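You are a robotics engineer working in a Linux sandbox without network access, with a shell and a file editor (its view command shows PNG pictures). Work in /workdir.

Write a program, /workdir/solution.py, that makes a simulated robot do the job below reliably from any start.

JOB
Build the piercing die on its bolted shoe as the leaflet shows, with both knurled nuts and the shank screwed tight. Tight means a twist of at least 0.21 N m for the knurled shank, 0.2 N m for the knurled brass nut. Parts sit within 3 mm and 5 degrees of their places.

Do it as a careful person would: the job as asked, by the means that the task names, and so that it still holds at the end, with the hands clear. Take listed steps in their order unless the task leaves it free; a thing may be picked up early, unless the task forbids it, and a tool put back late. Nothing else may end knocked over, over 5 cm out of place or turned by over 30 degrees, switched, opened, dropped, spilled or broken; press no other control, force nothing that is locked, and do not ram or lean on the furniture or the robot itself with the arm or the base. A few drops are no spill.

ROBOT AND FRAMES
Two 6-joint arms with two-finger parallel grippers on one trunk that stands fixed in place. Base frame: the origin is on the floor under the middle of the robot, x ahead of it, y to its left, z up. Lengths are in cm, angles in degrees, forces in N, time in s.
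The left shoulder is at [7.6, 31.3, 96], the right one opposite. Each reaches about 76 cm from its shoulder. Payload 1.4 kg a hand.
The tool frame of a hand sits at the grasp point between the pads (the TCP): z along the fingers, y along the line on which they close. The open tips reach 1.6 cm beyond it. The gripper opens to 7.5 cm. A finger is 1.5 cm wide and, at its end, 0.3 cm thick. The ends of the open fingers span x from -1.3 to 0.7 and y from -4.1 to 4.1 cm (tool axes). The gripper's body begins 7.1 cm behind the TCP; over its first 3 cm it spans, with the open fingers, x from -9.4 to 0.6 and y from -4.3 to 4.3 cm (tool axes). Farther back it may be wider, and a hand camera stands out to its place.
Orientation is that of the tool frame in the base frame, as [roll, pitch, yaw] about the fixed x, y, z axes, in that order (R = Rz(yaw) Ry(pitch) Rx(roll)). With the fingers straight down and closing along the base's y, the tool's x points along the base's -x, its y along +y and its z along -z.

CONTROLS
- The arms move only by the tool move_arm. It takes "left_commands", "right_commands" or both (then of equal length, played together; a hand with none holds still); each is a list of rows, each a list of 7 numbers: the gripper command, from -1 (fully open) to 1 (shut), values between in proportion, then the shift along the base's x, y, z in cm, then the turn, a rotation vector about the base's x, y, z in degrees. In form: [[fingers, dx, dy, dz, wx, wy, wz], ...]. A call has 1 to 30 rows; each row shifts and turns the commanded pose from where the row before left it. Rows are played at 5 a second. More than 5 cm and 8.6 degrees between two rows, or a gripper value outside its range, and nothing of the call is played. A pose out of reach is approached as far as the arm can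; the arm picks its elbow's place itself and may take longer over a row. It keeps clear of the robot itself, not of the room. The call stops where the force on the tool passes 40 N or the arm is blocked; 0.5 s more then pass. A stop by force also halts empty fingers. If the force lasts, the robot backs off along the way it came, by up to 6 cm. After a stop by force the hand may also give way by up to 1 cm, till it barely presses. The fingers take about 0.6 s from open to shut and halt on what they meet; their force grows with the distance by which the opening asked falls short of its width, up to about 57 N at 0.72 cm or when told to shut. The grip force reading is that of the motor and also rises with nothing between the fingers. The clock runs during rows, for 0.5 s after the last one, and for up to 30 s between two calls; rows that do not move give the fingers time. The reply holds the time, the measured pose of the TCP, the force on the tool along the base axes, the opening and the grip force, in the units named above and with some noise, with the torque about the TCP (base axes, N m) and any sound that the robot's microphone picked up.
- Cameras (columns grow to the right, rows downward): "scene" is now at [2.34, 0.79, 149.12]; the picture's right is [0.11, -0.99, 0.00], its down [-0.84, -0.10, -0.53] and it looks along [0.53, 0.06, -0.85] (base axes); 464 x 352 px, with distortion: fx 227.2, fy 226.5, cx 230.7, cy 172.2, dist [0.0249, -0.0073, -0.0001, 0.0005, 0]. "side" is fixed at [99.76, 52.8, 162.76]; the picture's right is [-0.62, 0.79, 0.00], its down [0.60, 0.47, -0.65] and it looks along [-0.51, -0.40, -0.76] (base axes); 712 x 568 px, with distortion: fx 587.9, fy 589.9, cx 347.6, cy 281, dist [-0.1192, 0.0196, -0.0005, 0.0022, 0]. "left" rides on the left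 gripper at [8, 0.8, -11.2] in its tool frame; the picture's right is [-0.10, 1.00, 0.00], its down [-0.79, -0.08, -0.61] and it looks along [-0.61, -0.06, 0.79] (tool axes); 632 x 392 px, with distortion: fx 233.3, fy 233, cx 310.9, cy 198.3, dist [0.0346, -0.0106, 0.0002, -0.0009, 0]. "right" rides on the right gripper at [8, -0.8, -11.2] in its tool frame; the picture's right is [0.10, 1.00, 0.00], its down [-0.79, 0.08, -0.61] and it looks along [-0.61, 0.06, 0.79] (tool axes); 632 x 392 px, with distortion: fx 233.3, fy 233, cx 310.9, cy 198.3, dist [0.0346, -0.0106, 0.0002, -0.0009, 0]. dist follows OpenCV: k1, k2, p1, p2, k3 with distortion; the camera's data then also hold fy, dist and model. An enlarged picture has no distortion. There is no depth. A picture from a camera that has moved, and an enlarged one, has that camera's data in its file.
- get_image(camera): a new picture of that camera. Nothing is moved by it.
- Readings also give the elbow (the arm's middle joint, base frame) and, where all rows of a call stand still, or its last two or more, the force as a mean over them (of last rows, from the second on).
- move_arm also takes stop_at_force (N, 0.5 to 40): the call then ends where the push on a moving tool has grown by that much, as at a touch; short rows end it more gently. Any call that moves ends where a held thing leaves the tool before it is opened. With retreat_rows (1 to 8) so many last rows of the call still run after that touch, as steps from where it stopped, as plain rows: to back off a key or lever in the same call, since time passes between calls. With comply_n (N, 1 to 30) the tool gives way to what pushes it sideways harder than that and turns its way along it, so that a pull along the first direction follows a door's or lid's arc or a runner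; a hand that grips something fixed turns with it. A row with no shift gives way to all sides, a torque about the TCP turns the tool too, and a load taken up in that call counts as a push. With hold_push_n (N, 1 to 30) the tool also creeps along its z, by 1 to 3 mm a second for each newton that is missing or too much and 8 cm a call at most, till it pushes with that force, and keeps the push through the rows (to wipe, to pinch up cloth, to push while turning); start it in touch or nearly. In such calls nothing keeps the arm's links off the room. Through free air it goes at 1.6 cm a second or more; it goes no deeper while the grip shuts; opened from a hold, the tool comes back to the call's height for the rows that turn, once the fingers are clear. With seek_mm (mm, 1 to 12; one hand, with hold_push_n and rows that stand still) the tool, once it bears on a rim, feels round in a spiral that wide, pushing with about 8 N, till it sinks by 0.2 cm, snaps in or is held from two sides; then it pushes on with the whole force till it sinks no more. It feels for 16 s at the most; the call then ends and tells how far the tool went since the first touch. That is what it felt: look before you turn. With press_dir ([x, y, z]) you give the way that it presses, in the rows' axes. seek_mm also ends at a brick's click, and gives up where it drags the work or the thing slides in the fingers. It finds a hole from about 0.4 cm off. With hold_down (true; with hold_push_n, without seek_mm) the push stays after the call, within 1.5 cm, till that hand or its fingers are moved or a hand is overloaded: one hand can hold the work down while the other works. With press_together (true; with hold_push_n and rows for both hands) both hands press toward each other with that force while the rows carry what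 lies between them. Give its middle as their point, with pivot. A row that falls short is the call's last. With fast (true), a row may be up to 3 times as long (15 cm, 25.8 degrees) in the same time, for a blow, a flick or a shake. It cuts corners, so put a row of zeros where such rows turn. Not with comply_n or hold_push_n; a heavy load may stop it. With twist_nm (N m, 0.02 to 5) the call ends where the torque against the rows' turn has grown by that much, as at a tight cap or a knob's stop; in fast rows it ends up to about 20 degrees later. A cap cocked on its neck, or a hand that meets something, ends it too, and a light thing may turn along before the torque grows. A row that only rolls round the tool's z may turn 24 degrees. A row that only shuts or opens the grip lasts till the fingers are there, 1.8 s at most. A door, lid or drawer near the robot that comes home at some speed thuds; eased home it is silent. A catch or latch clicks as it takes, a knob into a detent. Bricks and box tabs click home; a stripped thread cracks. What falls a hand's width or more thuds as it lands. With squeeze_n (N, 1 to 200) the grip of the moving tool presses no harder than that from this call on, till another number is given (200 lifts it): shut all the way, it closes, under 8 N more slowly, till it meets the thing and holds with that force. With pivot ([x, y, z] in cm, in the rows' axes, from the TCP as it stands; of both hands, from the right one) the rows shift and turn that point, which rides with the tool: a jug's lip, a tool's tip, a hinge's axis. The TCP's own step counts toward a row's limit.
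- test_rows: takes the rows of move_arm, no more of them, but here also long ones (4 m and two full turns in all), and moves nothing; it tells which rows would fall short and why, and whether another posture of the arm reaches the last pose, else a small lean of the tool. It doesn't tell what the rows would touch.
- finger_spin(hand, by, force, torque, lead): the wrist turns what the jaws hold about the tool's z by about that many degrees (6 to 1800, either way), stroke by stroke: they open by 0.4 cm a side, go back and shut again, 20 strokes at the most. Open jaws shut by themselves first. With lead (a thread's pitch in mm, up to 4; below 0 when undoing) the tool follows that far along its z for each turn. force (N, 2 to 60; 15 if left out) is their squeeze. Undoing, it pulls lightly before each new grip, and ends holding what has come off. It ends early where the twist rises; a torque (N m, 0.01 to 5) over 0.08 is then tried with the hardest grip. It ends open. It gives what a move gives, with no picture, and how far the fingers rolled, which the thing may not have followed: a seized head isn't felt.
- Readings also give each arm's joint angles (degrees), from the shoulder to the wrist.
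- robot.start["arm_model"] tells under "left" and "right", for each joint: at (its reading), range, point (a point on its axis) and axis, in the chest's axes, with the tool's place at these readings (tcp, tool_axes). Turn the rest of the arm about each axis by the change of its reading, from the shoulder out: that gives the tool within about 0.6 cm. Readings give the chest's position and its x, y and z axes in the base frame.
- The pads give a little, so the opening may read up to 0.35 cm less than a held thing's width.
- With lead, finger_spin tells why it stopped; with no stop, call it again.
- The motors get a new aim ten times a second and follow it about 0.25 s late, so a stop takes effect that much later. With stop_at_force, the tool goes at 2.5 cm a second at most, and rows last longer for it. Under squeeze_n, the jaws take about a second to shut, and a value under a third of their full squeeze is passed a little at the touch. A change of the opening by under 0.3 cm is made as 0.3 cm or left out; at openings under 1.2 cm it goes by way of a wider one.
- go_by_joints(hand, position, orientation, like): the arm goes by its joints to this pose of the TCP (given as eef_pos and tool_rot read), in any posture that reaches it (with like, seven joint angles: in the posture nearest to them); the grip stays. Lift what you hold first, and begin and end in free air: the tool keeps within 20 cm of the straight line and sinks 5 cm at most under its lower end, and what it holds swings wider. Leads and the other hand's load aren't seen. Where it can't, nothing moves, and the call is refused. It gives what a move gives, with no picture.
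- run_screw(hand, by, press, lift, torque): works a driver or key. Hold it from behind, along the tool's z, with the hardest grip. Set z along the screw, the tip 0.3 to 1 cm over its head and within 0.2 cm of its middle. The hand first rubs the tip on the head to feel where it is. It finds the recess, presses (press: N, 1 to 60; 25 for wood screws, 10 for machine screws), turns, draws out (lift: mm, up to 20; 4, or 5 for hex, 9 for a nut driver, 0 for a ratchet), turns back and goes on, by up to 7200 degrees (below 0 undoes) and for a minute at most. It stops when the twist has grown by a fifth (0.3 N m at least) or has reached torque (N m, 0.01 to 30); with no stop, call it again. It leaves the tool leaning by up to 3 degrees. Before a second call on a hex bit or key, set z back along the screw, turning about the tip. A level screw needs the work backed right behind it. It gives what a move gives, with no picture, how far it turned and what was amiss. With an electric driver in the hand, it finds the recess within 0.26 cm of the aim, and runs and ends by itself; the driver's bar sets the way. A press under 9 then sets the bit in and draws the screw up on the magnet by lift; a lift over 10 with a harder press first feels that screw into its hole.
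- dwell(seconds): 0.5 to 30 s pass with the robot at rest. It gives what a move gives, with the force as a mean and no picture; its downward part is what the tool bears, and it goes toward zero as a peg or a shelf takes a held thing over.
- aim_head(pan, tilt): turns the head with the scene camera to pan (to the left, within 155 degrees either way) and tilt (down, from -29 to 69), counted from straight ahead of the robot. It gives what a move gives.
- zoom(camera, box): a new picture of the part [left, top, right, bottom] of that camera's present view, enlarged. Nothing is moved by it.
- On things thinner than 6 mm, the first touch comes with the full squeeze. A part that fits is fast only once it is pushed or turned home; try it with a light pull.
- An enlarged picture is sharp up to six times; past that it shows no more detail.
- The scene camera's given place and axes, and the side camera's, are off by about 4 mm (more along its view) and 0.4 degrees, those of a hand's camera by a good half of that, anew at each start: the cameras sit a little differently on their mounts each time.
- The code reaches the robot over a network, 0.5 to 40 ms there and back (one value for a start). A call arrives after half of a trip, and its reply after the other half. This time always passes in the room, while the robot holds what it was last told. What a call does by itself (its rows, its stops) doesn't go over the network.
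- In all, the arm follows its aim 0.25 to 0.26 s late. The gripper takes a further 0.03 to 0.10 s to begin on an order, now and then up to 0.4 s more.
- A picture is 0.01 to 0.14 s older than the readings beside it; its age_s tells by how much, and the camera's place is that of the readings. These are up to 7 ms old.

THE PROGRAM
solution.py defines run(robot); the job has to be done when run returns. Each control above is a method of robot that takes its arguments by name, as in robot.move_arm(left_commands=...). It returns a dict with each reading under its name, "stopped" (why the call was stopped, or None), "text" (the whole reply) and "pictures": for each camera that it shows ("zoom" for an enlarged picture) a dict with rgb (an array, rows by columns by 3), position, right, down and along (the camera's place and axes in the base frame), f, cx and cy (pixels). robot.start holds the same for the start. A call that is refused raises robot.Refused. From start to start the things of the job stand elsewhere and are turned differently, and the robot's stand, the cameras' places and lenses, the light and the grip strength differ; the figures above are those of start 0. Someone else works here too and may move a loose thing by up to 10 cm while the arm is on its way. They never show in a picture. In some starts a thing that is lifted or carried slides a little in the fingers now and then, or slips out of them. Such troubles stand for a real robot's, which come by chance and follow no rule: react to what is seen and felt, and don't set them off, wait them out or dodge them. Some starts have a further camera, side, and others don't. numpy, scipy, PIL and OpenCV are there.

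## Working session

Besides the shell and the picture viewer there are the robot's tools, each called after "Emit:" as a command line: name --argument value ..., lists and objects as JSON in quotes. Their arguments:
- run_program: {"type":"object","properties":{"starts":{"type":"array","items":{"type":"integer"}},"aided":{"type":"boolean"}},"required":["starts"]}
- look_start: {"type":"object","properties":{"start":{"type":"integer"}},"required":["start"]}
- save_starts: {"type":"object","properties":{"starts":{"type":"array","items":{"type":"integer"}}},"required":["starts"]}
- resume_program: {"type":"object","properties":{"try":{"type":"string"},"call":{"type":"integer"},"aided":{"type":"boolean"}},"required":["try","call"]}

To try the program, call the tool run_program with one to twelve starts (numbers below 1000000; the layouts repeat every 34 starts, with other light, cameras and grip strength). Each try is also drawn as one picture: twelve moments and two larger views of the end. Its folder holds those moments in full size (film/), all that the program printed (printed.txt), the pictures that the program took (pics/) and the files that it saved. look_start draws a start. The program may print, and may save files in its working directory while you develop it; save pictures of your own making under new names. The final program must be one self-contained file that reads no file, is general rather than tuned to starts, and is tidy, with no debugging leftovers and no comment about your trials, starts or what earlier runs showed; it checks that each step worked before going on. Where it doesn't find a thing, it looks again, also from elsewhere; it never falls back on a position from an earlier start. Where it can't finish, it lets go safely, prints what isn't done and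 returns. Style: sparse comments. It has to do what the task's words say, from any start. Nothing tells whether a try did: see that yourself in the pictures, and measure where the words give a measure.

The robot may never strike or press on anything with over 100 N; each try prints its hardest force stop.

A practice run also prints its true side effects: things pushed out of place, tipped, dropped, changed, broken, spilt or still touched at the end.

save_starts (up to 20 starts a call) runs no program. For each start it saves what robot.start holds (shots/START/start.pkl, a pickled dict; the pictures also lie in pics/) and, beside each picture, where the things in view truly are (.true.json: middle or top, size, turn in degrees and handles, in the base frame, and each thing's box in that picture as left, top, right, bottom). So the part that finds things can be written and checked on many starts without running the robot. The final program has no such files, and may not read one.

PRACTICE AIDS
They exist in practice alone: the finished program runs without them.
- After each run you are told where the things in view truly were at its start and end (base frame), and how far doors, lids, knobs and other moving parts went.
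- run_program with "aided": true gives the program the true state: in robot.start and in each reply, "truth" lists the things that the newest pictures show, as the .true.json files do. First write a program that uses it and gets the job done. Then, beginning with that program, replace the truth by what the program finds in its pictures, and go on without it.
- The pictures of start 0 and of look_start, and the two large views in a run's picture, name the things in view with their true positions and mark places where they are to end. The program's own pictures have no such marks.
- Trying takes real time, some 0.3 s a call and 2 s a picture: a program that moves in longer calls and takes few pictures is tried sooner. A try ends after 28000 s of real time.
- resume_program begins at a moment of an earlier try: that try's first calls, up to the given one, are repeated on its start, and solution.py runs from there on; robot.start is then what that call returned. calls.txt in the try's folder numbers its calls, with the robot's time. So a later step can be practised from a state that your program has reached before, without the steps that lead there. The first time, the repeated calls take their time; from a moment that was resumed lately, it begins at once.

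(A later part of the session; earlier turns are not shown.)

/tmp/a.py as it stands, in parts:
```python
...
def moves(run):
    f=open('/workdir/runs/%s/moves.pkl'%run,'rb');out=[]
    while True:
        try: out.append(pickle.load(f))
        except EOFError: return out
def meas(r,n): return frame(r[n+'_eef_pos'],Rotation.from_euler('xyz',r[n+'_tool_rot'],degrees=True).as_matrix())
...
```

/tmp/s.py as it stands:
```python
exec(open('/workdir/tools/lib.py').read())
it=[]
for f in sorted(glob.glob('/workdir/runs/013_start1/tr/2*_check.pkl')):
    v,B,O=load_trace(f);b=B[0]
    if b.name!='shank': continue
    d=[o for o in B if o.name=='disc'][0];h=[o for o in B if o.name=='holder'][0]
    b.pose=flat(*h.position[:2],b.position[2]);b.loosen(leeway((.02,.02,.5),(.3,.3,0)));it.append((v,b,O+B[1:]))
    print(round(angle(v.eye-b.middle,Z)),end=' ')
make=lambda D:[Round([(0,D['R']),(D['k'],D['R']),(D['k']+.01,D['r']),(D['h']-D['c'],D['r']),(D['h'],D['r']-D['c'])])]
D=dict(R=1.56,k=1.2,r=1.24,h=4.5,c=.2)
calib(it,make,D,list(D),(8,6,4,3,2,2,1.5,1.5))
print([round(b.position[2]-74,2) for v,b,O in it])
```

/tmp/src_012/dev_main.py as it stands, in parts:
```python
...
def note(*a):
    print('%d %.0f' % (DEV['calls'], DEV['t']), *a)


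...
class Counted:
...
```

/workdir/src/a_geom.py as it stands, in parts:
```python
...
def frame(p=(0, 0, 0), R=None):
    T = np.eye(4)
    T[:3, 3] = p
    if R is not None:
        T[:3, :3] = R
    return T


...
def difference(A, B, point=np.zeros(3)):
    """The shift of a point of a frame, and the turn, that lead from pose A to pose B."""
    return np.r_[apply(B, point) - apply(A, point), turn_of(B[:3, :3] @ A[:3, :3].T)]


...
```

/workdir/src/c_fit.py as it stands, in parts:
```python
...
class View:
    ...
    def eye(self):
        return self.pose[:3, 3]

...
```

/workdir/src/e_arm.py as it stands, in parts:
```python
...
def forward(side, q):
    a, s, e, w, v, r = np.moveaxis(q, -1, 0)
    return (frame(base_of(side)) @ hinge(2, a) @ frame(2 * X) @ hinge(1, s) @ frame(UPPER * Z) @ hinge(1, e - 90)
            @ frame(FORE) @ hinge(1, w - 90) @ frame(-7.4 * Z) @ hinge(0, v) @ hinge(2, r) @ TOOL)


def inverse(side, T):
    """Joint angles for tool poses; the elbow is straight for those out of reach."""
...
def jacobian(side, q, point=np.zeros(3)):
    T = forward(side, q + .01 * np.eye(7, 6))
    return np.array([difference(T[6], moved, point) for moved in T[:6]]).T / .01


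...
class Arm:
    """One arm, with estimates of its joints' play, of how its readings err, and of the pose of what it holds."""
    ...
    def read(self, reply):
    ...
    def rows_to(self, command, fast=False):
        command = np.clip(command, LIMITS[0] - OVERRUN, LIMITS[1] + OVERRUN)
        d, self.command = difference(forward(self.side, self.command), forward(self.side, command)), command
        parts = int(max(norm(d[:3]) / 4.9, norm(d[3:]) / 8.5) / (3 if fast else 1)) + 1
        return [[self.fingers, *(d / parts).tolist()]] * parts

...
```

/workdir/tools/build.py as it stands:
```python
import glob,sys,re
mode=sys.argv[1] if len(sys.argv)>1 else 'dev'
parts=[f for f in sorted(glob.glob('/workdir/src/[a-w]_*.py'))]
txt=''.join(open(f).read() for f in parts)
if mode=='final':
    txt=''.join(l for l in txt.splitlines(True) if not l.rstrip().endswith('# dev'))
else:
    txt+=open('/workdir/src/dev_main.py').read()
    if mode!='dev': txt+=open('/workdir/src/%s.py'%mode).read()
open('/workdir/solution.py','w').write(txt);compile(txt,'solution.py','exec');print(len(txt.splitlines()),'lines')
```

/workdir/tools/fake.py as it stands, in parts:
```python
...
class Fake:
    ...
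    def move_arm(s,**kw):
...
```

```bash
cd /workdir; cat > /tmp/g.py <<'EOF'
exec(open('/tmp/a.py').read().split("if __name__")[0])
np.set_printoptions(precision=2,suppress=True,linewidth=250)
M=moves('013_start3');print(M[600][2].keys());print(M[600][2]['left_eef_pos'],M[600][2]['left_tool_rot'],M[600][2]['left_joint angles'])
for name,kw,r in M:
    if 818<r['t']<846:
        q=inverse(1,meas(r,'left'));a=np.array(r['left_joint angles']);print('%.1f'%r['t'],q,a,q-(a[[0,1,3,4,5,6]]-(0,0,0,0,90,0))*(1,1,1,1,1,1),r['chest position'])
EOF
python3 /tmp/g.py | head -14
```

```text
dict_keys(['stopped', 'text', 't', 'left_eef_pos', 'left_tool_rot', 'left_ft_force', 'left_moment', 'left_gripper_width', 'left_grasp_force', 'left_joint angles', 'left_elbow', 'right_eef_pos', 'right_tool_rot', 'right_ft_force', 'right_moment', 'right_gripper_width', 'right_grasp_force', 'right_joint angles', 'right_elbow', "right joints allow a turn about the tool's z of", 'chest position', 'chest axes', 'head pan, tilt'])
[8.98, 52.73, 100.5] [179.8, 0.8, -97.9] [-82.4, -0.3, 0.0, 99.1, 80.4, 90.2, -0.3]
819.6 [-31.45  53.74  45.42  78.46 -13.47 105.86] [ 31.5  53.7   0.   45.5  78.4  76.5 105.8] [-62.95   0.04  -0.08   0.06   0.03   0.06] [0.01, 0.01, 96.0]
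821.4 [-30.58  53.12  48.35  75.93 -14.85 105.62] [ 30.6  53.1   0.   48.4  75.9  75.2 105.6] [-61.18   0.02  -0.05   0.03  -0.05   0.02] [0.01, 0.01, 96.0]
823.2 [-30.6   53.44  47.65  75.64 -15.49 105.22] [ 30.6  53.4   0.   47.7  75.6  74.5 105.2] [-61.2    0.04  -0.05   0.04   0.01   0.02] [0.01, 0.01, 96.0]
823.9 [-30.55  54.09  47.12  76.08 -15.51 103.97] [ 30.6  54.1   0.   47.1  76.1  74.5 104. ] [-61.15  -0.01   0.02  -0.02  -0.01  -0.03] [0.01, 0.01, 96.0]
825.6 [-30.6   54.17  46.87  76.01 -15.77 104.55] [ 30.6  54.2   0.   46.8  76.   74.3 104.6] [-61.2   -0.03   0.07   0.01  -0.07  -0.05] [0.01, 0.01, 96.0]
826.4 [-30.67  54.19  46.3   76.37 -15.29 102.08] [ 30.7  54.2   0.   46.3  76.4  74.7 102.1] [-61.37  -0.01   0.    -0.03   0.01  -0.02] [0.01, 0.01, 96.0]
827.1 [-30.65  54.87  45.45  76.85 -15.35 101.31] [ 30.7  54.7   0.   45.7  76.7  74.6 101.3] [-61.35   0.17  -0.25   0.15   0.05   0.01] [0.01, 0.01, 96.0]
827.9 [-30.53  54.58  45.55  76.85 -15.42  99.8 ] [30.6 54.7  0.  45.3 77.  74.6 99.8] [-61.13  -0.12   0.25  -0.15  -0.02  -0.  ] [0.01, 0.01, 96.0]
828.6 [-30.62  54.99  44.95  77.11 -15.43 100.63] [ 30.6  55.1   0.   44.7  77.3  74.6 100.6] [-61.22  -0.11   0.25  -0.19  -0.03   0.03] [0.01, 0.01, 96.0]
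830.3 [-30.65  55.31  44.58  77.16 -15.64  99.41] [30.6 55.4  0.  44.5 77.3 74.4 99.4] [-61.25  -0.09   0.08  -0.14  -0.04   0.01] [0.01, 0.01, 96.0]
831.0 [-30.65  56.01  43.11  77.97 -15.66  97.48] [30.7 55.9  0.  43.4 77.8 74.4 97.6] [-61.35   0.11  -0.29   0.17  -0.06  -0.12] [0.01, 0.01, 96.0]
831.9 [-30.6   56.39  42.28  79.25 -15.58 100.19] [ 30.6  56.5   0.   42.2  79.3  74.4 100.2] [-61.2   -0.11   0.08  -0.05   0.02  -0.01] [0.01, 0.01, 96.0]
```

```bash
cd /workdir; cat > /tmp/f2.py <<'EOF'
exec(open('/workdir/tools/lib.py').read())
np.set_printoptions(precision=2,suppress=True,linewidth=250)
R=pickle.load(open('/tmp/R.pkl','rb'));last={}
for r in R:
    p=last.get((r['s'],r['n']));last[r['s'],r['n']]=r
    r['lag2']=r['res']+(p['play']*r['way']-p['bias'] if p else 0)
F=[r for r in R if not r['touch'] and r['t']>20]
for lo,hi in ((20,35),(35,45),(45,55),(55,70),(70,90),(90,140)):
    G=[r for r in F if lo<=r['q'][2]<hi and r['way'][1:4].all() and (abs(r['dq'][1:4])>.5).all()]
    E=np.array([r['lag2'][1:4]-r['way'][1:4]*(1.05,.5,.45) for r in G]);w,V=np.linalg.eigh(np.cov(E.T))
    C=[]
    for r,e in zip(G,E):
        q=r['q'].copy();q[0]=0;q[4:]=0;J=jacobian(1,q,np.array([4.4,0,-24.]));C.append((J[:,1:4]@e)[[0,2,4]])
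    print(lo,hi,len(G),'mean',E.mean(0),'sd',np.sqrt(w),'main',V[:,-1]/V[1,-1],'wrist cart mean',np.mean(C,0),'sd',np.std(C,0))
# dependence on the size and direction of the move
for lo,hi in ((35,50),(50,70)):
  for a,b in ((-99,-10),(-10,-3),(-3,-.5),(.5,3),(3,10),(10,99)):
    v=np.array([r['lag2'][2] for r in F if lo<=r['q'][2]<hi and a<r['dq'][2]<=b and r['way'][2]==np.sign(r['dq'][2])]);print(lo,(a,b),len(v),'%.2f±%.2f'%(v.mean(),v.std()))
EOF
python3 /tmp/f2.py
```

```text
20 35 41 mean [-0.24 -0.05  0.09] sd [0.32 0.44 2.6 ] main [-0.54  1.   -0.56] wrist cart mean [-0.04  0.2  -0.2 ] sd [0.18 0.34 0.62]
35 45 132 mean [-0.14 -0.16  0.05] sd [0.3  0.38 1.8 ] main [-0.53  1.   -0.61] wrist cart mean [-0.01  0.15 -0.25] sd [0.16 0.29 0.62]
45 55 150 mean [-0.3   0.04 -0.  ] sd [0.32 0.49 1.57] main [-0.55  1.   -0.62] wrist cart mean [-0.06  0.19 -0.27] sd [0.19 0.36 0.63]
55 70 151 mean [-0.1  -0.07  0.01] sd [0.27 0.42 1.17] main [-0.51  1.   -0.7 ] wrist cart mean [-0.    0.09 -0.16] sd [0.19 0.29 0.56]
70 90 148 mean [-0.11 -0.19  0.09] sd [0.19 0.33 1.01] main [-0.57  1.   -0.83] wrist cart mean [ 0.01  0.13 -0.21] sd [0.2  0.19 0.43]
90 140 406 mean [-0.07 -0.02 -0.06] sd [0.31 0.71 0.95] main [-0.73  1.   -1.09] wrist cart mean [ 0.03  0.03 -0.15] sd [0.26 0.3  0.77]
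35 (-99, -10) 16 -0.82±1.31
35 (-10, -3) 36 -0.73±1.32
35 (-3, -0.5) 40 -0.57±1.22
35 (0.5, 3) 79 0.88±1.45
35 (3, 10) 51 0.77±1.12
35 (10, 99) 9 0.98±1.18
50 (-99, -10) 15 -0.66±1.11
50 (-10, -3) 32 -0.16±0.95
50 (-3, -0.5) 59 -0.58±0.95
50 (0.5, 3) 62 0.67±1.26
50 (3, 10) 50 0.39±0.94
50 (10, 99) 21 0.39±0.63
```

```bash
cd /workdir; cat >> /tmp/f2.py <<'EOF'
print()
k=0
for i,r in enumerate(R):
    if not r['touch'] and 20<r['t']<1000 and 35<r['q'][2]<55 and r['way'][2] and abs(r['lag2'][2]-.5*r['way'][2])>1.3 and k<36:
        k+=1;n=R[i+1];print(r['s'],r['n'][0],int(r['t']),r['rows'],'q',r['q'][1:4].round(),'dq',r['dq'][1:4].round(1),'way',r['way'][1:4],'lag',r['lag'][1:4],'| next daim',n['daim'][1:4].round(1),'dq',n['dq'][1:4].round(1),'lag',n['lag'][1:4])
EOF
python3 /tmp/f2.py | tail -n 36
```

```text
0 l 260 1 q [59. 49. 70.] dq [ 0.3  1.9 -3.1] way [ 1.  1. -1.] lag [ 0.49 -1.08  0.53] | next daim [-2.6  0.1  0.2] dq [-0.5 -0.5  0.5] lag [-1.56 -0.51  0.21]
0 r 373 3 q [70. 45. 46.] dq [ 0.6  1.9 -2.2] way [ 1.  1. -1.] lag [ 1.59 -0.94  0.29] | next daim [-1.6  0.9 -1. ] dq [ 0.1 -0.3 -0. ] lag [-0.04  0.3  -0.72]
0 r 585 19 q [61. 45. 73.] dq [ 4.5 -7.6 22.6] way [-1.  1. -1.] lag [-0.45 -0.87  0.48] | next daim [ 4.2  2.2 -3.5] dq [ 2.5  2.  -3.1] lag [ 1.18 -0.62  0.08]
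0 r 596 24 q [62. 48. 71.] dq [-1.4  2.9 -1.5] way [ 1.  1. -1.] lag [ 0.93 -1.08  0.45] | next daim [ 1.4  2.9 -4.4] dq [ 1.4  2.5 -4. ] lag [ 1.   -0.64  0.  ]
0 r 888 27 q [66. 51. 30.] dq [ 66.9 -49.  -49.7] way [ 1. -1. -1.] lag [ 1.73 -2.43  1.13] | next daim [ 2.9 -1.1 -2.1] dq [ 3.4 -1.3 -1.5] lag [ 1.24 -2.2   0.54]
0 r 889 1 q [70. 50. 29.] dq [ 3.4 -1.3 -1.5] way [ 1. -1. -1.] lag [ 1.24 -2.2   0.54] | next daim [-2.6  0.6 -0.5] dq [-0.5  0.3 -1.4] lag [-0.92 -1.83  1.45]
0 r 891 3 q [70. 51. 26.] dq [ 0.6  0.7 -1.3] way [ 1.  1. -1.] lag [ 1.83 -1.74  1.38] | next daim [-1.5  1.2 -1. ] dq [-0.2  0.8 -1.1] lag [ 0.5  -1.36  1.44]
0 r 895 4 q [66. 51. 29.] dq [-3.4 -1.1  4.1] way [-1. -1.  1.] lag [-0.98 -2.94  1.76] | next daim [-13.1   0.2  11.7] dq [-14.2   1.   12.3] lag [ 0.11 -3.73  1.12]
0 r 898 13 q [52. 52. 41.] dq [-14.2   1.   12.3] way [-1.  1. -1.] lag [ 0.11 -3.73  1.12] | next daim [-0.9  4.4 -4.9] dq [-0.6  4.  -4.7] lag [-0.22 -3.29  0.89]
1 r 165 18 q [69. 38. 43.] dq [ 30.3 -52.5  -7.6] way [-1.  1. -1.] lag [-1.08 -0.84  0.25] | next daim [ 5.1 -1.7 -3.2] dq [ 2.2 -1.  -3.6] lag [ 1.81 -1.54  0.62]
1 r 169 1 q [74. 36. 39.] dq [ 0.3 -3.1  1.7] way [ 0. -1.  1.] lag [ 0.06  0.84 -0.19] | next daim [ 0.3  0.9 -0.5] dq [ 0.1  2.2 -1.2] lag [ 0.22 -0.49  0.45]
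1 l 254 27 q [72. 43. 36.] dq [ 72.6 -57.  -43.7] way [ 1.  1. -1.] lag [ 2.   -1.91  0.79] | next daim [ 4.1 -1.2 -4. ] dq [ 4.4 -2.2 -2.4] lag [ 1.7  -0.98 -0.82]
1 l 256 1 q [75. 44. 32.] dq [-1.2  2.2 -1.4] way [-1.  1. -1.] lag [-0.08 -2.21  1.39] | next daim [-18.8  38.2 -19.2] dq [-18.1  35.5 -17.9] lag [-0.85  0.48  0.12]
1 l 276 25 q [73. 41. 37.] dq [ 73.2 -57.9 -43.4] way [ 1. -1. -1.] lag [ 1.97 -2.41  0.98] | next daim [ 3.9  0.3 -3.8] dq [ 3.4  0.3 -3.7] lag [ 2.43 -2.47  0.86]
1 l 278 7 q [76. 41. 33.] dq [ 3.4  0.3 -3.7] way [ 1. -1. -1.] lag [ 2.43 -2.47  0.86] | next daim [-3.  -0.   1.6] dq [ 0.  -2.3  2.4] lag [-0.55 -0.19  0.04]
1 l 340 26 q [69. 44. 38.] dq [ 69.2 -54.5 -42.8] way [ 1. -1. -1.] lag [ 2.64 -3.65  0.7 ] | next daim [ 4.   0.4 -4.6] dq [ 4.6 -2.4 -3.7] lag [ 1.96 -0.87 -0.16]
1 l 364 6 q [71. 47. 33.] dq [ 2.   2.8 -4. ] way [ 1.  1. -1.] lag [ 3.02 -1.36 -0.94] | next daim [-0.8 -1.6  1.4] dq [ 0.1 -0.1 -0.5] lag [ 2.17 -2.8   0.97]
1 l 365 1 q [71. 47. 33.] dq [ 0.1 -0.1 -0.5] way [ 1. -1.  0.] lag [ 2.17 -2.8   0.97] | next daim [-16.   27.7 -13.8] dq [-13.   24.4 -12.3] lag [-0.81  0.44 -0.57]
1 l 405 22 q [77. 36. 65.] dq [ 76.8 -62.7 -15.9] way [ 1. -1. -1.] lag [ 2.1  -2.61  0.58] | next daim [ 4.3 -5.2  1.5] dq [ 4.7 -5.6  1. ] lag [ 1.75 -2.2   1.12]
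1 r 456 15 q [66. 46. 68.] dq [ 23.3 -35.8  11.9] way [ 1.  1. -1.] lag [ 1.6  -0.9   0.53] | next daim [ 3.  -3.  -0.4] dq [ 3.2 -2.2 -0.7] lag [ 1.34 -1.7   0.84]
1 r 464 4 q [67. 44. 69.] dq [-2.7 -1.5  4.4] way [-1. -1.  1.] lag [-0.22 -2.91  1.95] | next daim [-25.2  37.5  -9.3] dq [-26.1  34.4  -7.6] lag [0.63 0.12 0.21]
1 r 820 19 q [70. 39. 65.] dq [ 29.1 -35.9   1.3] way [ 1.  1. -1.] lag [ 2.65 -3.07  1.37] | next daim [ 5.5 -8.3  3.3] dq [ 4.  -4.2  0.8] lag [ 4.15 -7.25  3.92]
1 r 821 1 q [74. 35. 66.] dq [ 4.  -4.2  0.8] way [ 1. -1.  1.] lag [ 4.15 -7.25  3.92] | next daim [-2.1  3.1 -2.8] dq [ 0.2 -0.2 -1. ] lag [ 1.88 -3.97  2.12]
1 r 890 3 q [70. 40. 64.] dq [-1.5  6.  -4.6] way [-1.  1. -1.] lag [ 0.46 -2.22  1.1 ] | next daim [ 0.8  0.6 -1.1] dq [ 0.   0.9 -1.5] lag [ 1.26 -2.57  1.47]
1 r 892 1 q [70. 41. 63.] dq [0.1 0.  0.8] way [ 0. -1.  1.] lag [ 1.21 -3.6   2.3 ] | next daim [ 0.1 -0.7  0.3] dq [ 0.1 -1.8  1.3] lag [ 1.17 -2.43  1.34]
1 r 895 4 q [68. 37. 69.] dq [-1.9 -2.8  5.1] way [-1. -1.  1.] lag [ 1.15 -5.49  3.21] | next daim [ -6.3  27.8 -15.9] dq [ -7.8  28.2 -15.9] lag [ 0.28  1.06 -1.34]
3 r 121 4 q [69. 40. 68.] dq [-2.9 -1.6  4.3] way [-1. -1.  1.] lag [-0.68 -1.91  1.39] | next daim [-21.1  39.4 -15.4] dq [-22.   36.2 -12.7] lag [ 0.19  1.26 -1.22]
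3 l 250 4 q [69. 39. 72.] dq [  2.   10.3 -10.9] way [ 1.  1. -1.] lag [ 1.81 -0.99  0.38] | next daim [ 1.6  3.5 -4.9] dq [ 2.7  1.8 -4. ] lag [ 0.65  0.73 -0.43]
3 l 260 13 q [60. 46. 75.] dq [-10.9   6.9   4.9] way [ 1.  1. -1.] lag [-0.24  1.81 -0.95] | next daim [-3.4  4.  -3.9] dq [-1.   3.9 -3.4] lag [-2.67  1.9  -1.43]
3 l 261 1 q [59. 50. 72.] dq [-1.   3.9 -3.4] way [-1.  1. -1.] lag [-2.67  1.9  -1.43] | next daim [ 0.2 -0.9  0.7] dq [-1.4  0.9 -0.7] lag [-1.05  0.04  0.03]
3 l 286 20 q [55. 53. 57.] dq [ 27.3 -65.4  45. ] way [-1.  1. -1.] lag [-2.21  1.45 -2.16] | next daim [-0.9  4.2 -4.7] dq [-0.5  4.6 -4.8] lag [-2.65  1.09 -2.04]
3 r 535 4 q [56. 51. 75.] dq [-0.2 -5.1  5.4] way [-1. -1.  1.] lag [-1.72  1.66 -0.92] | next daim [-1.   0.9  0. ] dq [-1.2  1.1 -0.1] lag [-1.17  1.98 -0.88]
3 r 638 14 q [63. 45. 73.] dq [ 23.6 -37.3  16. ] way [-1.  1. -1.] lag [-2.34  3.11 -2.22] | next daim [ 2.9  3.9 -4.9] dq [ 1.   2.8 -4.2] lag [-0.45  4.27 -2.95]
3 r 639 1 q [64. 47. 69.] dq [ 1.   2.8 -4.2] way [ 1.  1. -1.] lag [-0.45  4.27 -2.95] | next daim [-0.9  0.1  0.1] dq [ 0.1 -0.1  0.2] lag [-1.44  4.5  -3.03]
3 r 640 1 q [64. 47. 69.] dq [ 0.1 -0.1  0.2] way [ 0.  1. -1.] lag [-1.44  4.5  -3.03] | next daim [0.1 0.  0. ] dq [-0.   1.2 -0.8] lag [-1.29  3.27 -2.22]
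3 r 641 1 q [64. 48. 68.] dq [-0.   1.2 -0.8] way [ 0.  1. -1.] lag [-1.29  3.27 -2.22] | next daim [ 2.1  3.4 -4.7] dq [ 1.4  2.5 -3.8] lag [-0.52  4.15 -3.08]
```

```bash
cd /workdir; cat > src/x_ik.py <<'EOF'


def run(robot):
    robot = Counted(robot)
    for name in ('right', 'left'):
        arm = Arm(robot, name)
        s = -arm.side
        def go(tag, rows, **kw):
            r = robot.move_arm(**{name + '_commands': rows}, **kw)
            a = np.array(r[name + '_joint angles'])
            q = inverse(arm.side, frame(r[name + '_eef_pos'], Rotation.from_euler('xyz', r[name + '_tool_rot'], degrees=True).as_matrix()))
            q[1:4] = a[[1, 3, 4]]
            d = difference(forward(arm.side, q), forward(arm.side, arm.command))
            note('%-10s' % tag, len(rows), 'cmd', arm.command[1:4].round(1), 'lag', (arm.command - q).round(1), 'cart', d.round(2))
        def to(tag, q, n):
            rows = []
            for p in np.linspace(arm.command, q, n + 1)[1:]:
                rows += arm.rows_to(p)
            go(tag, rows)
        zero = [[-1.] + [0.] * 6]
        null = np.array([0, -.53, 1, -.6, 0, 0])
        def probe():
            for _ in range(2): go('zero', zero)
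            go('zero10', zero * 10)
            for k in range(3): to('roll', arm.command + np.eye(6)[5] * (2 if k % 2 else -2), 1)
            go('tiny10', [[-1., 0, 0, .002 * (-1) ** k, 0, 0, 0] for k in range(10)])
            go('small10', [[-1., 0, 0, .05 * (-1) ** k, 0, 0, 0] for k in range(10)])
            to('j2', arm.command + np.eye(6)[1] * 3, 4)
            to('j2', arm.command - np.eye(6)[1] * 3, 4)
        to('up', np.array([-20. * s, 5, 80, 85, 0, 0]), 14)
        to('out', np.array([-20. * s, 40, 44, 76, 0, 0]), 10)
        probe()
        to('null-', arm.command - 10 * null, 1)
        probe()
        to('null+', arm.command + 14 * null, 1)
        probe()
        for k in range(6): to('null-2', arm.command - 2 * null, 1)
        for k in range(6): to('null+2', arm.command + 2 * null, 1)
        to('null-slow', arm.command - 14 * null, 10)
        to('null+slow', arm.command + 14 * null, 10)
        to('back', np.array([-60. * s, 0, 100, 80, 0, 0]), 14)
EOF
python3 tools/build.py x_ik
```

```text
2222 lines
```

Emit:
run_program --starts '[3]'

```text
start 3: the program ran to its end; ended at 135 s after 98 calls; force stops 0; side effects: none; picture: runs/014_start3/film.png
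truly, at the start (base frame, cm): black die block middle [59.0, 40.6, 74.8], turned -155.0 degrees; yellow stripper plate middle [43.9, 37.3, 74.4], turned -4.0 degrees; short locating pin middle [54.9, 6.0, 74.6], turned -65.0 degrees; red punch holder middle [30.9, -34.1, 76.2], turned -88.0 degrees; black backing disc middle [29.4, 1.2, 74.4], turned -12.0 degrees; guide pillar middle [51.0, 29.6, 80.0], turned -89.0 degrees; steel die button middle [35.4, 8.5, 74.8], turned -90.0 degrees; green spacer middle [29.1, 8.2, 74.5], turned -36.0 degrees; blue die spring middle [55.9, -38.4, 76.6], turned -146.0 degrees; brass guide bush middle [65.3, -34.8, 75.2], turned -178.0 degrees; piercing punch middle [51.2, 20.1, 77.2], turned -89.0 degrees; guide pillar middle [51.1, 24.6, 80.0], turned -89.0 degrees; steel die button middle [54.9, -4.9, 74.8], turned 115.0 degrees; green spacer middle [59.3, 28.1, 74.5], turned -102.0 degrees; blue die spring middle [41.6, -42.2, 76.6], turned 142.0 degrees; brass guide bush middle [49.1, -46.8, 75.2], turned 64.0 degrees
truly, at the end (base frame, cm): black die block middle [59.0, 40.6, 74.8], turned -155.0 degrees; yellow stripper plate middle [43.9, 37.3, 74.4], turned -4.0 degrees; short locating pin middle [54.9, 6.0, 74.6], turned -65.0 degrees; red punch holder middle [30.9, -34.1, 76.2], turned -88.0 degrees; black backing disc middle [29.4, 1.2, 74.4], turned -12.0 degrees; guide pillar middle [51.0, 29.6, 80.0], turned -89.0 degrees; steel die button middle [35.4, 8.5, 74.8], turned -90.0 degrees; green spacer middle [29.1, 8.2, 74.5], turned -36.0 degrees; blue die spring middle [55.9, -38.4, 76.6], turned -146.0 degrees; brass guide bush middle [65.3, -34.8, 75.2], turned -178.0 degrees; piercing punch middle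 [51.2, 20.1, 77.2], turned -89.0 degrees; guide pillar middle [51.1, 24.6, 80.0], turned -89.0 degrees; steel die button middle [54.9, -4.9, 74.8], turned 115.0 degrees; green spacer middle [59.3, 28.1, 74.5], turned -102.0 degrees; blue die spring middle [41.6, -42.2, 76.6], turned 142.0 degrees; brass guide bush middle [49.1, -46.8, 75.2], turned 64.0 degrees
```

```bash
cd /workdir; cut -c1-140 runs/014_start3/log.txt
```

```text
1 3 up         14 cmd [ 5. 80. 85.] lag [-0.  -0.5 -0.7  0.6  0.3  0.2] cart [-0.1   0.12  0.52  0.07 -0.66  0.25]
2 6 out        10 cmd [40. 44. 76.] lag [-0.1  0.9 -0.9 -0.5  0.2  0.2] cart [ 0.48 -0.23 -0.23 -0.08 -0.5   0.13]
3 7 zero       1 cmd [40. 44. 76.] lag [-0.1  0.9 -0.9 -0.5  0.2  0.2] cart [ 0.49 -0.22 -0.23 -0.08 -0.5   0.13]
4 7 zero       1 cmd [40. 44. 76.] lag [-0.1  0.9 -0.9 -0.5  0.2  0.2] cart [ 0.49 -0.21 -0.23 -0.08 -0.5   0.13]
5 10 zero10     10 cmd [40. 44. 76.] lag [-0.1  0.9 -0.9 -0.5  0.2  0.2] cart [ 0.49 -0.21 -0.23 -0.08 -0.5   0.13]
6 11 roll       1 cmd [40. 44. 76.] lag [-0.1  0.9 -0.8 -0.5  0.3 -0.1] cart [ 0.48 -0.16 -0.28  0.14 -0.48 -0.12]
7 11 roll       1 cmd [40. 44. 76.] lag [-0.1  0.9 -0.8 -0.4  0.2  0.5] cart [ 0.41 -0.23 -0.28 -0.1  -0.28  0.4 ]
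8 12 roll       1 cmd [40. 44. 76.] lag [-0.1  0.7 -0.4 -0.4  0.3 -0.2] cart [ 0.31 -0.13 -0.32  0.25 -0.2  -0.22]
9 15 tiny10     10 cmd [40. 44. 76.] lag [-0.1  0.7 -0.4 -0.4  0.3 -0.2] cart [ 0.31 -0.14 -0.32  0.25 -0.2  -0.22]
10 17 small10    10 cmd [40. 44. 76.] lag [-0.1  0.7 -0.4 -0.4  0.1 -0.2] cart [ 0.32 -0.11 -0.32  0.17 -0.17 -0.25]
11 18 j2         4 cmd [43. 44. 76.] lag [-0.   0.8  0.1 -0.1  0.2 -0.1] cart [ 0.06  0.01 -0.67  0.49  0.67 -0.03]
12 20 j2         4 cmd [40. 44. 76.] lag [ 0.  -1.3  0.  -0.1  0.1 -0. ] cart [-0.04  0.04  1.02 -0.41 -1.34  0.01]
13 21 null-      1 cmd [45.3 34.  82. ] lag [-0.2  0.3  0.7  0.   0.2  0. ] cart [-0.16 -0.03 -0.56  0.53  0.87 -0.05]
14 22 zero       1 cmd [45.3 34.  82. ] lag [-0.1  0.3  0.7  0.1  0.1 -0. ] cart [-0.18  0.03 -0.57  0.48  1.   -0.09]
15 22 zero       1 cmd [45.3 34.  82. ] lag [-0.1  0.3  0.7  0.1  0.1 -0. ] cart [-0.18  0.03 -0.57  0.48  1.   -0.09]
16 25 zero10     10 cmd [45.3 34.  82. ] lag [-0.1  0.3  0.7  0.1  0.1 -0. ] cart [-0.18  0.03 -0.57  0.48  1.   -0.09]
17 26 roll       1 cmd [45.3 34.  82. ] lag [-0.   0.1  0.   0.2  0.1 -0.2] cart [-0.06  0.06 -0.09  0.26  0.22 -0.17]
18 26 roll       1 cmd [45.3 34.  82. ] lag [-0.1  0.1  0.6 -0.2  0.1  0.3] cart [-0.06 -0.03 -0.34  0.17  0.47  0.28]
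19 27 roll       1 cmd [45.3 34.  82. ] lag [-0.   0.1  0.6 -0.2  0.  -0.2] cart [-0.04  0.02 -0.34  0.25  0.44 -0.21]
20 30 tiny10     10 cmd [45.3 34.  82. ] lag [-0.1  0.1  0.6 -0.2  0.1 -0.2] cart [-0.05  0.01 -0.34  0.34  0.41 -0.27]
21 32 small10    10 cmd [45.3 34.  82. ] lag [-0.1 -0.1  1.1 -0.6  0.1 -0.3] cart [-0.01  0.01 -0.39  0.3   0.32 -0.27]
22 34 j2         4 cmd [48.3 34.  82. ] lag [-0.   1.1 -0.3  0.1  0.1 -0. ] cart [ 0.09 -0.02 -0.74  0.39  0.81 -0.05]
23 35 j2         4 cmd [45.3 34.  82. ] lag [-0.  -0.6 -0.7  0.3  0.1 -0.1] cart [ 0.    0.01  0.78 -0.27 -0.97 -0.07]
24 36 null+      1 cmd [37.9 48.  73.6] lag [ 0.  -0.8 -0.1 -0.3 -0.  -0.1] cart [ 0.09 -0.02  0.71 -0.41 -1.15 -0.04]
25 37 zero       1 cmd [37.9 48.  73.6] lag [-0.  -0.8 -0.3 -0.2  0.1 -0. ] cart [ 0.11 -0.03  0.8  -0.37 -1.27 -0.  ]
26 38 zero       1 cmd [37.9 48.  73.6] lag [-0.  -0.8 -0.3 -0.2  0.1 -0. ] cart [ 0.11 -0.03  0.8  -0.37 -1.27 -0.  ]
27 40 zero10     10 cmd [37.9 48.  73.6] lag [-0.  -0.7 -0.3 -0.2  0.1 -0. ] cart [ 0.12 -0.03  0.72 -0.33 -1.18 -0.  ]
28 41 roll       1 cmd [37.9 48.  73.6] lag [-0.  -0.7 -0.4  0.   0.  -0.5] cart [ 0.07  0.    0.76 -0.2  -1.12 -0.49]
29 42 roll       1 cmd [37.9 48.  73.6] lag [-0.2 -0.7 -0.4  0.   0.2  0.6] cart [-0.   -0.19  0.76 -0.38 -1.05  0.36]
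30 42 roll       1 cmd [37.9 48.  73.6] lag [ 0.  -0.5 -0.8  0.4 -0.  -0.2] cart [ 0.03  0.01  0.77 -0.28 -0.88 -0.16]
31 45 tiny10     10 cmd [37.9 48.  73.6] lag [ 0.  -0.5 -0.8  0.3 -0.  -0.2] cart [ 0.07 -0.01  0.78 -0.32 -0.97 -0.16]
32 48 small10    10 cmd [37.9 48.  73.6] lag [ 0.  -0.5 -0.7  0.3 -0.  -0.2] cart [ 0.05  0.02  0.73 -0.27 -0.88 -0.16]
33 49 j2         4 cmd [40.9 48.  73.6] lag [ 0.1  1.4 -0.8  0.5  0.   0. ] cart [ 0.11  0.01 -0.72  0.37  1.01  0.08]
34 50 j2         4 cmd [37.9 48.  73.6] lag [-0.  -1.2  0.2 -0.3  0.1 -0. ] cart [-0.02  0.    0.87 -0.39 -1.26 -0.02]
35 51 null-2     1 cmd [38.9 46.  74.8] lag [-0.  -0.3 -1.8  0.9  0.1  0.1] cart [ 0.11 -0.04  1.02 -0.33 -1.11  0.08]
36 52 null-2     1 cmd [40. 44. 76.] lag [ 0.   0.7 -1.1  1.  -0.   0. ] cart [-0.05  0.04 -0.08  0.16  0.58  0.08]
37 52 null-2     1 cmd [41.1 42.  77.2] lag [ 0.1  1.7 -2.6  1.9 -0.   0. ] cart [ 0.05  0.03 -0.18  0.31  0.91  0.08]
38 53 null-2     1 cmd [42.1 40.  78.4] lag [ 0.   1.2 -1.4  1.1 -0.1 -0. ] cart [ 0.   -0.   -0.37  0.24  0.89 -0.02]
39 54 null-2     1 cmd [43.2 38.  79.6] lag [-0.2  1.2 -1.4  1.1  0.1  0.1] cart [-0.04 -0.1  -0.34  0.39  0.79 -0.06]
40 55 null-2     1 cmd [44.2 36.  80.8] lag [ 0.   1.9 -2.5  1.8  0.   0. ] cart [ 0.03 -0.   -0.47  0.43  1.16  0.01]
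41 55 null+2     1 cmd [43.2 38.  79.6] lag [-0.1  0.9 -0.5  0.7  0.   0.1] cart [-0.1  -0.01 -0.5   0.37  1.01  0.01]
42 56 null+2     1 cmd [42.1 40.  78.4] lag [-0.1 -0.2  1.5 -0.5  0.   0.1] cart [-0.19  0.02 -0.54  0.28  0.77  0.01]
43 57 null+2     1 cmd [41.1 42.  77.2] lag [ 0.  -1.   0.6 -0.8  0.   0. ] cart [ 0.1  -0.    0.58 -0.42 -1.17  0.08]
44 58 null+2     1 cmd [40. 44. 76.] lag [ 0.  -1.6  1.5 -1.5 -0.  -0. ] cart [ 0.1  -0.03  0.63 -0.55 -1.5  -0.02]
45 58 null+2     1 cmd [38.9 46.  74.8] lag [-0.1 -1.   0.3 -0.5 -0.  -0. ] cart [ 0.01 -0.14  0.64 -0.43 -1.08 -0.16]
46 59 null+2     1 cmd [37.9 48.  73.6] lag [-0.  -1.4  1.2 -1.2 -0.  -0. ] cart [ 0.04 -0.05  0.6  -0.51 -1.33 -0.06]
47 62 null-slow  10 cmd [45.3 34.  82. ] lag [-0.1  0.4  0.3  0.2  0.   0. ] cart [-0.13 -0.02 -0.47  0.33  0.84 -0.06]
48 65 null+slow  10 cmd [37.9 48.  73.6] lag [-0.1 -1.1  0.4 -0.6 -0.   0. ] cart [ 0.03 -0.08  0.72 -0.46 -1.24 -0.06]
49 68 back       14 cmd [  0. 100.  80.] lag [-0.3 -0.6  0.2  0.8  0.3  0.3] cart [-0.28  0.36  0.21  0.5  -0.06  0.  ]
50 71 up         14 cmd [ 5. 80. 85.] lag [ 0.4 -1.1  0.2  0.  -0.2 -0.5] cart [-0.29  0.07  0.42  0.22 -0.88 -0.22]
51 74 out        10 cmd [40. 44. 76.] lag [-0.   0.1  0.6 -1.1 -0.1  0. ] cart [ 0.31  0.07 -0.29  0.05 -0.41 -0.03]
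52 75 zero       1 cmd [40. 44. 76.] lag [-0.   0.2  0.4 -0.3 -0.1  0. ] cart [ 0.05 -0.03 -0.33 -0.19  0.25 -0.03]
53 75 zero       1 cmd [40. 44. 76.] lag [-0.   0.2  0.4 -0.3 -0.1  0. ] cart [ 0.05 -0.03 -0.33 -0.19  0.25 -0.03]
54 78 zero10     10 cmd [40. 44. 76.] lag [-0.   0.2  0.4 -0.3 -0.1  0. ] cart [ 0.05 -0.03 -0.33 -0.19  0.25 -0.03]
55 79 roll       1 cmd [40. 44. 76.] lag [-0.   0.   0.6 -0.4 -0.2 -0.6] cart [ 0.02 -0.03 -0.26 -0.04  0.2  -0.62]
56 79 roll       1 cmd [40. 44. 76.] lag [-0.   0.1  0.6 -0.3 -0.1  0.3] cart [-0.01 -0.06 -0.35 -0.31  0.31  0.23]
57 80 roll       1 cmd [40. 44. 76.] lag [ 0.   0.   0.6 -0.4 -0.1 -0.5] cart [ 0.01  0.01 -0.26 -0.04  0.2  -0.52]
58 83 tiny10     10 cmd [40. 44. 76.] lag [ 0.   0.   0.6 -0.4 -0.2 -0.5] cart [ 0.    0.01 -0.26 -0.04  0.2  -0.52]
59 85 small10    10 cmd [40. 44. 76.] lag [ 0.   0.   0.6 -0.3 -0.2 -0.5] cart [-0.04 -0.   -0.27 -0.07  0.29 -0.52]
60 86 j2         4 cmd [43. 44. 76.] lag [ 0.1  0.8 -0.3  0.3 -0.3 -0.3] cart [-0.   -0.   -0.5  -0.42  0.7  -0.35]
61 88 j2         4 cmd [40. 44. 76.] lag [ 0.  -0.9 -0.4  0.3 -0.2 -0.2] cart [-0.07 -0.04  0.88  0.24 -0.98 -0.25]
62 88 null-      1 cmd [45.3 34.  82. ] lag [-0.   1.1 -0.4  0.5 -0.1 -0.1] cart [ 0.   -0.05 -0.72 -0.48  1.1  -0.15]
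63 89 zero       1 cmd [45.3 34.  82. ] lag [ 0.1  0.8 -0.3  0.4 -0.1 -0.2] cart [-0.03  0.01 -0.52 -0.39  0.82 -0.15]
64 90 zero       1 cmd [45.3 34.  82. ] lag [ 0.1  0.8 -0.3  0.4 -0.1 -0.2] cart [-0.03  0.01 -0.52 -0.39  0.82 -0.15]
65 92 zero10     10 cmd [45.3 34.  82. ] lag [ 0.   0.8 -0.3  0.4 -0.1 -0.2] cart [-0.03  0.   -0.52 -0.39  0.82 -0.15]
66 93 roll       1 cmd [45.3 34.  82. ] lag [ 0.   0.7 -0.1  0.4 -0.1 -0.5] cart [-0.08 -0.01 -0.53 -0.32  0.95 -0.44]
67 94 roll       1 cmd [45.3 34.  82. ] lag [ 0.1  0.6  0.   0.1 -0.1  0.3] cart [ 0.01 -0.   -0.48 -0.41  0.59  0.32]
68 95 roll       1 cmd [45.3 34.  82. ] lag [ 0.2  0.6 -0.9  0.5 -0.2 -0.5] cart [ 0.01  0.14 -0.09 -0.1   0.18 -0.34]
69 97 tiny10     10 cmd [45.3 34.  82. ] lag [ 0.1  0.6 -0.8  0.4 -0.2 -0.5] cart [ 0.05  0.1  -0.13 -0.09  0.18 -0.44]
70 100 small10    10 cmd [45.3 34.  82. ] lag [ 0.   0.4  0.   0.2 -0.2 -0.4] cart [-0.05  0.   -0.33 -0.21  0.56 -0.44]
71 101 j2         4 cmd [48.3 34.  82. ] lag [ 0.1  1.2 -0.4  0.1 -0.1 -0.3] cart [ 0.1   0.08 -0.77 -0.32  0.84 -0.28]
72 103 j2         4 cmd [45.3 34.  82. ] lag [ 0.1 -1.5  0.5 -0.5 -0.1 -0.1] cart [-0.03  0.03  0.98  0.45 -1.43 -0.11]
73 103 null+      1 cmd [37.9 48.  73.6] lag [ 0.2 -1.1  0.8 -0.5 -0.3 -0.2] cart [-0.13  0.06  0.51  0.13 -0.83 -0.11]
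74 104 zero       1 cmd [37.9 48.  73.6] lag [ 0.1 -1.1  0.8 -0.6 -0.1 -0.2] cart [-0.09  0.06  0.52  0.24 -0.89 -0.07]
75 105 zero       1 cmd [37.9 48.  73.6] lag [ 0.1 -1.1  0.8 -0.6 -0.1 -0.2] cart [-0.09  0.06  0.52  0.24 -0.89 -0.07]
76 107 zero10     10 cmd [37.9 48.  73.6] lag [ 0.1 -1.1  0.7 -0.6 -0.1 -0.2] cart [-0.06  0.07  0.57  0.28 -0.98 -0.07]
77 108 roll       1 cmd [37.9 48.  73.6] lag [ 0.1 -0.8  0.  -0.2 -0.2 -0.5] cart [-0.    0.09  0.65  0.38 -0.95 -0.46]
78 109 roll       1 cmd [37.9 48.  73.6] lag [-0.  -0.8  0.1 -0.2 -0.1  0.5] cart [ 0.02 -0.07  0.6   0.05 -0.96  0.46]
79 110 roll       1 cmd [37.9 48.  73.6] lag [ 0.2 -0.7  0.1 -0.2 -0.  -0.5] cart [-0.05  0.15  0.53  0.41 -0.72 -0.32]
80 112 tiny10     10 cmd [37.9 48.  73.6] lag [ 0.1 -0.7  0.  -0.1 -0.2 -0.6] cart [-0.04  0.09  0.57  0.32 -0.75 -0.46]
81 115 small10    10 cmd [37.9 48.  73.6] lag [ 0.  -0.7  0.  -0.1 -0.1 -0.5] cart [-0.02  0.03  0.57  0.32 -0.75 -0.46]
82 116 j2         4 cmd [40.9 48.  73.6] lag [ 0.   1.  -0.1  0.  -0.1 -0.3] cart [ 0.07  0.03 -0.72 -0.3   0.83 -0.32]
83 117 j2         4 cmd [37.9 48.  73.6] lag [ 0.  -0.4 -1.   0.6 -0.1 -0.2] cart [ 0.01 -0.01  0.78  0.22 -0.79 -0.19]
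84 118 null-2     1 cmd [38.9 46.  74.8] lag [ 0.1  0.4 -1.3  0.6 -0.2 -0.1] cart [ 0.11  0.13  0.25 -0.03 -0.29 -0.02]
85 119 null-2     1 cmd [40. 44. 76.] lag [-0.   1.2 -1.1  0.6 -0.1 -0.1] cart [ 0.15  0.02 -0.44 -0.27  0.65 -0.12]
86 120 null-2     1 cmd [41.1 42.  77.2] lag [-0.   1.6 -2.1  1.5 -0.1 -0.1] cart [ 0.07 -0.01 -0.31 -0.36  0.89 -0.12]
87 120 null-2     1 cmd [42.1 40.  78.4] lag [ 0.   1.5 -1.8  1.2 -0.1 -0.1] cart [ 0.09  0.03 -0.41 -0.39  0.84 -0.12]
88 121 null-2     1 cmd [43.2 38.  79.6] lag [ 0.1  1.3 -1.5  1.  -0.2 -0.2] cart [ 0.05  0.07 -0.36 -0.38  0.69 -0.12]
89 122 null-2     1 cmd [44.2 36.  80.8] lag [ 0.1  1.8 -2.6  1.7 -0.2 -0.2] cart [ 0.07  0.08 -0.34 -0.44  0.84 -0.12]
90 122 null+2     1 cmd [43.2 38.  79.6] lag [ 0.1  0.9 -0.5  0.5 -0.2 -0.2] cart [-0.02  0.04 -0.49 -0.41  0.79 -0.12]
91 123 null+2     1 cmd [42.1 40.  78.4] lag [ 0.1 -0.3  1.4 -0.7 -0.2 -0.1] cart [-0.09 -0.01 -0.4  -0.25  0.36 -0.12]
92 124 null+2     1 cmd [41.1 42.  77.2] lag [ 0.  -0.1 -0.8  0.3 -0.2 -0.1] cart [ 0.08  0.02  0.47  0.11 -0.64 -0.09]
93 125 null+2     1 cmd [40. 44. 76.] lag [ 0.1 -1.1  0.9 -0.7 -0.2 -0.2] cart [-0.05  0.04  0.47  0.19 -0.89 -0.09]
94 125 null+2     1 cmd [38.9 46.  74.8] lag [ 0.1 -2.   1.8 -1.4 -0.1 -0.1] cart [-0.07  0.02  0.75  0.48 -1.49 -0.06]
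95 126 null+2     1 cmd [37.9 48.  73.6] lag [ 0.  -1.3  0.9 -0.8 -0.1 -0.1] cart [-0.02  0.    0.64  0.33 -1.18 -0.09]
96 129 null-slow  10 cmd [45.3 34.  82. ] lag [ 0.1  1.5 -1.9  1.4 -0.1 -0.2] cart [-0.02  0.06 -0.39 -0.4   0.92 -0.09]
97 131 null+slow  10 cmd [37.9 48.  73.6] lag [-0.1 -1.   0.1 -0.2 -0.  -0.1] cart [-0.   -0.05  0.76  0.39 -1.05 -0.16]
98 135 back       14 cmd [  0. 100.  80.] lag [ 0.3 -0.4  0.3  0.3 -0.2  0.1] cart [-0.19 -0.2   0.06 -0.27 -0.07  0.4 ]
```

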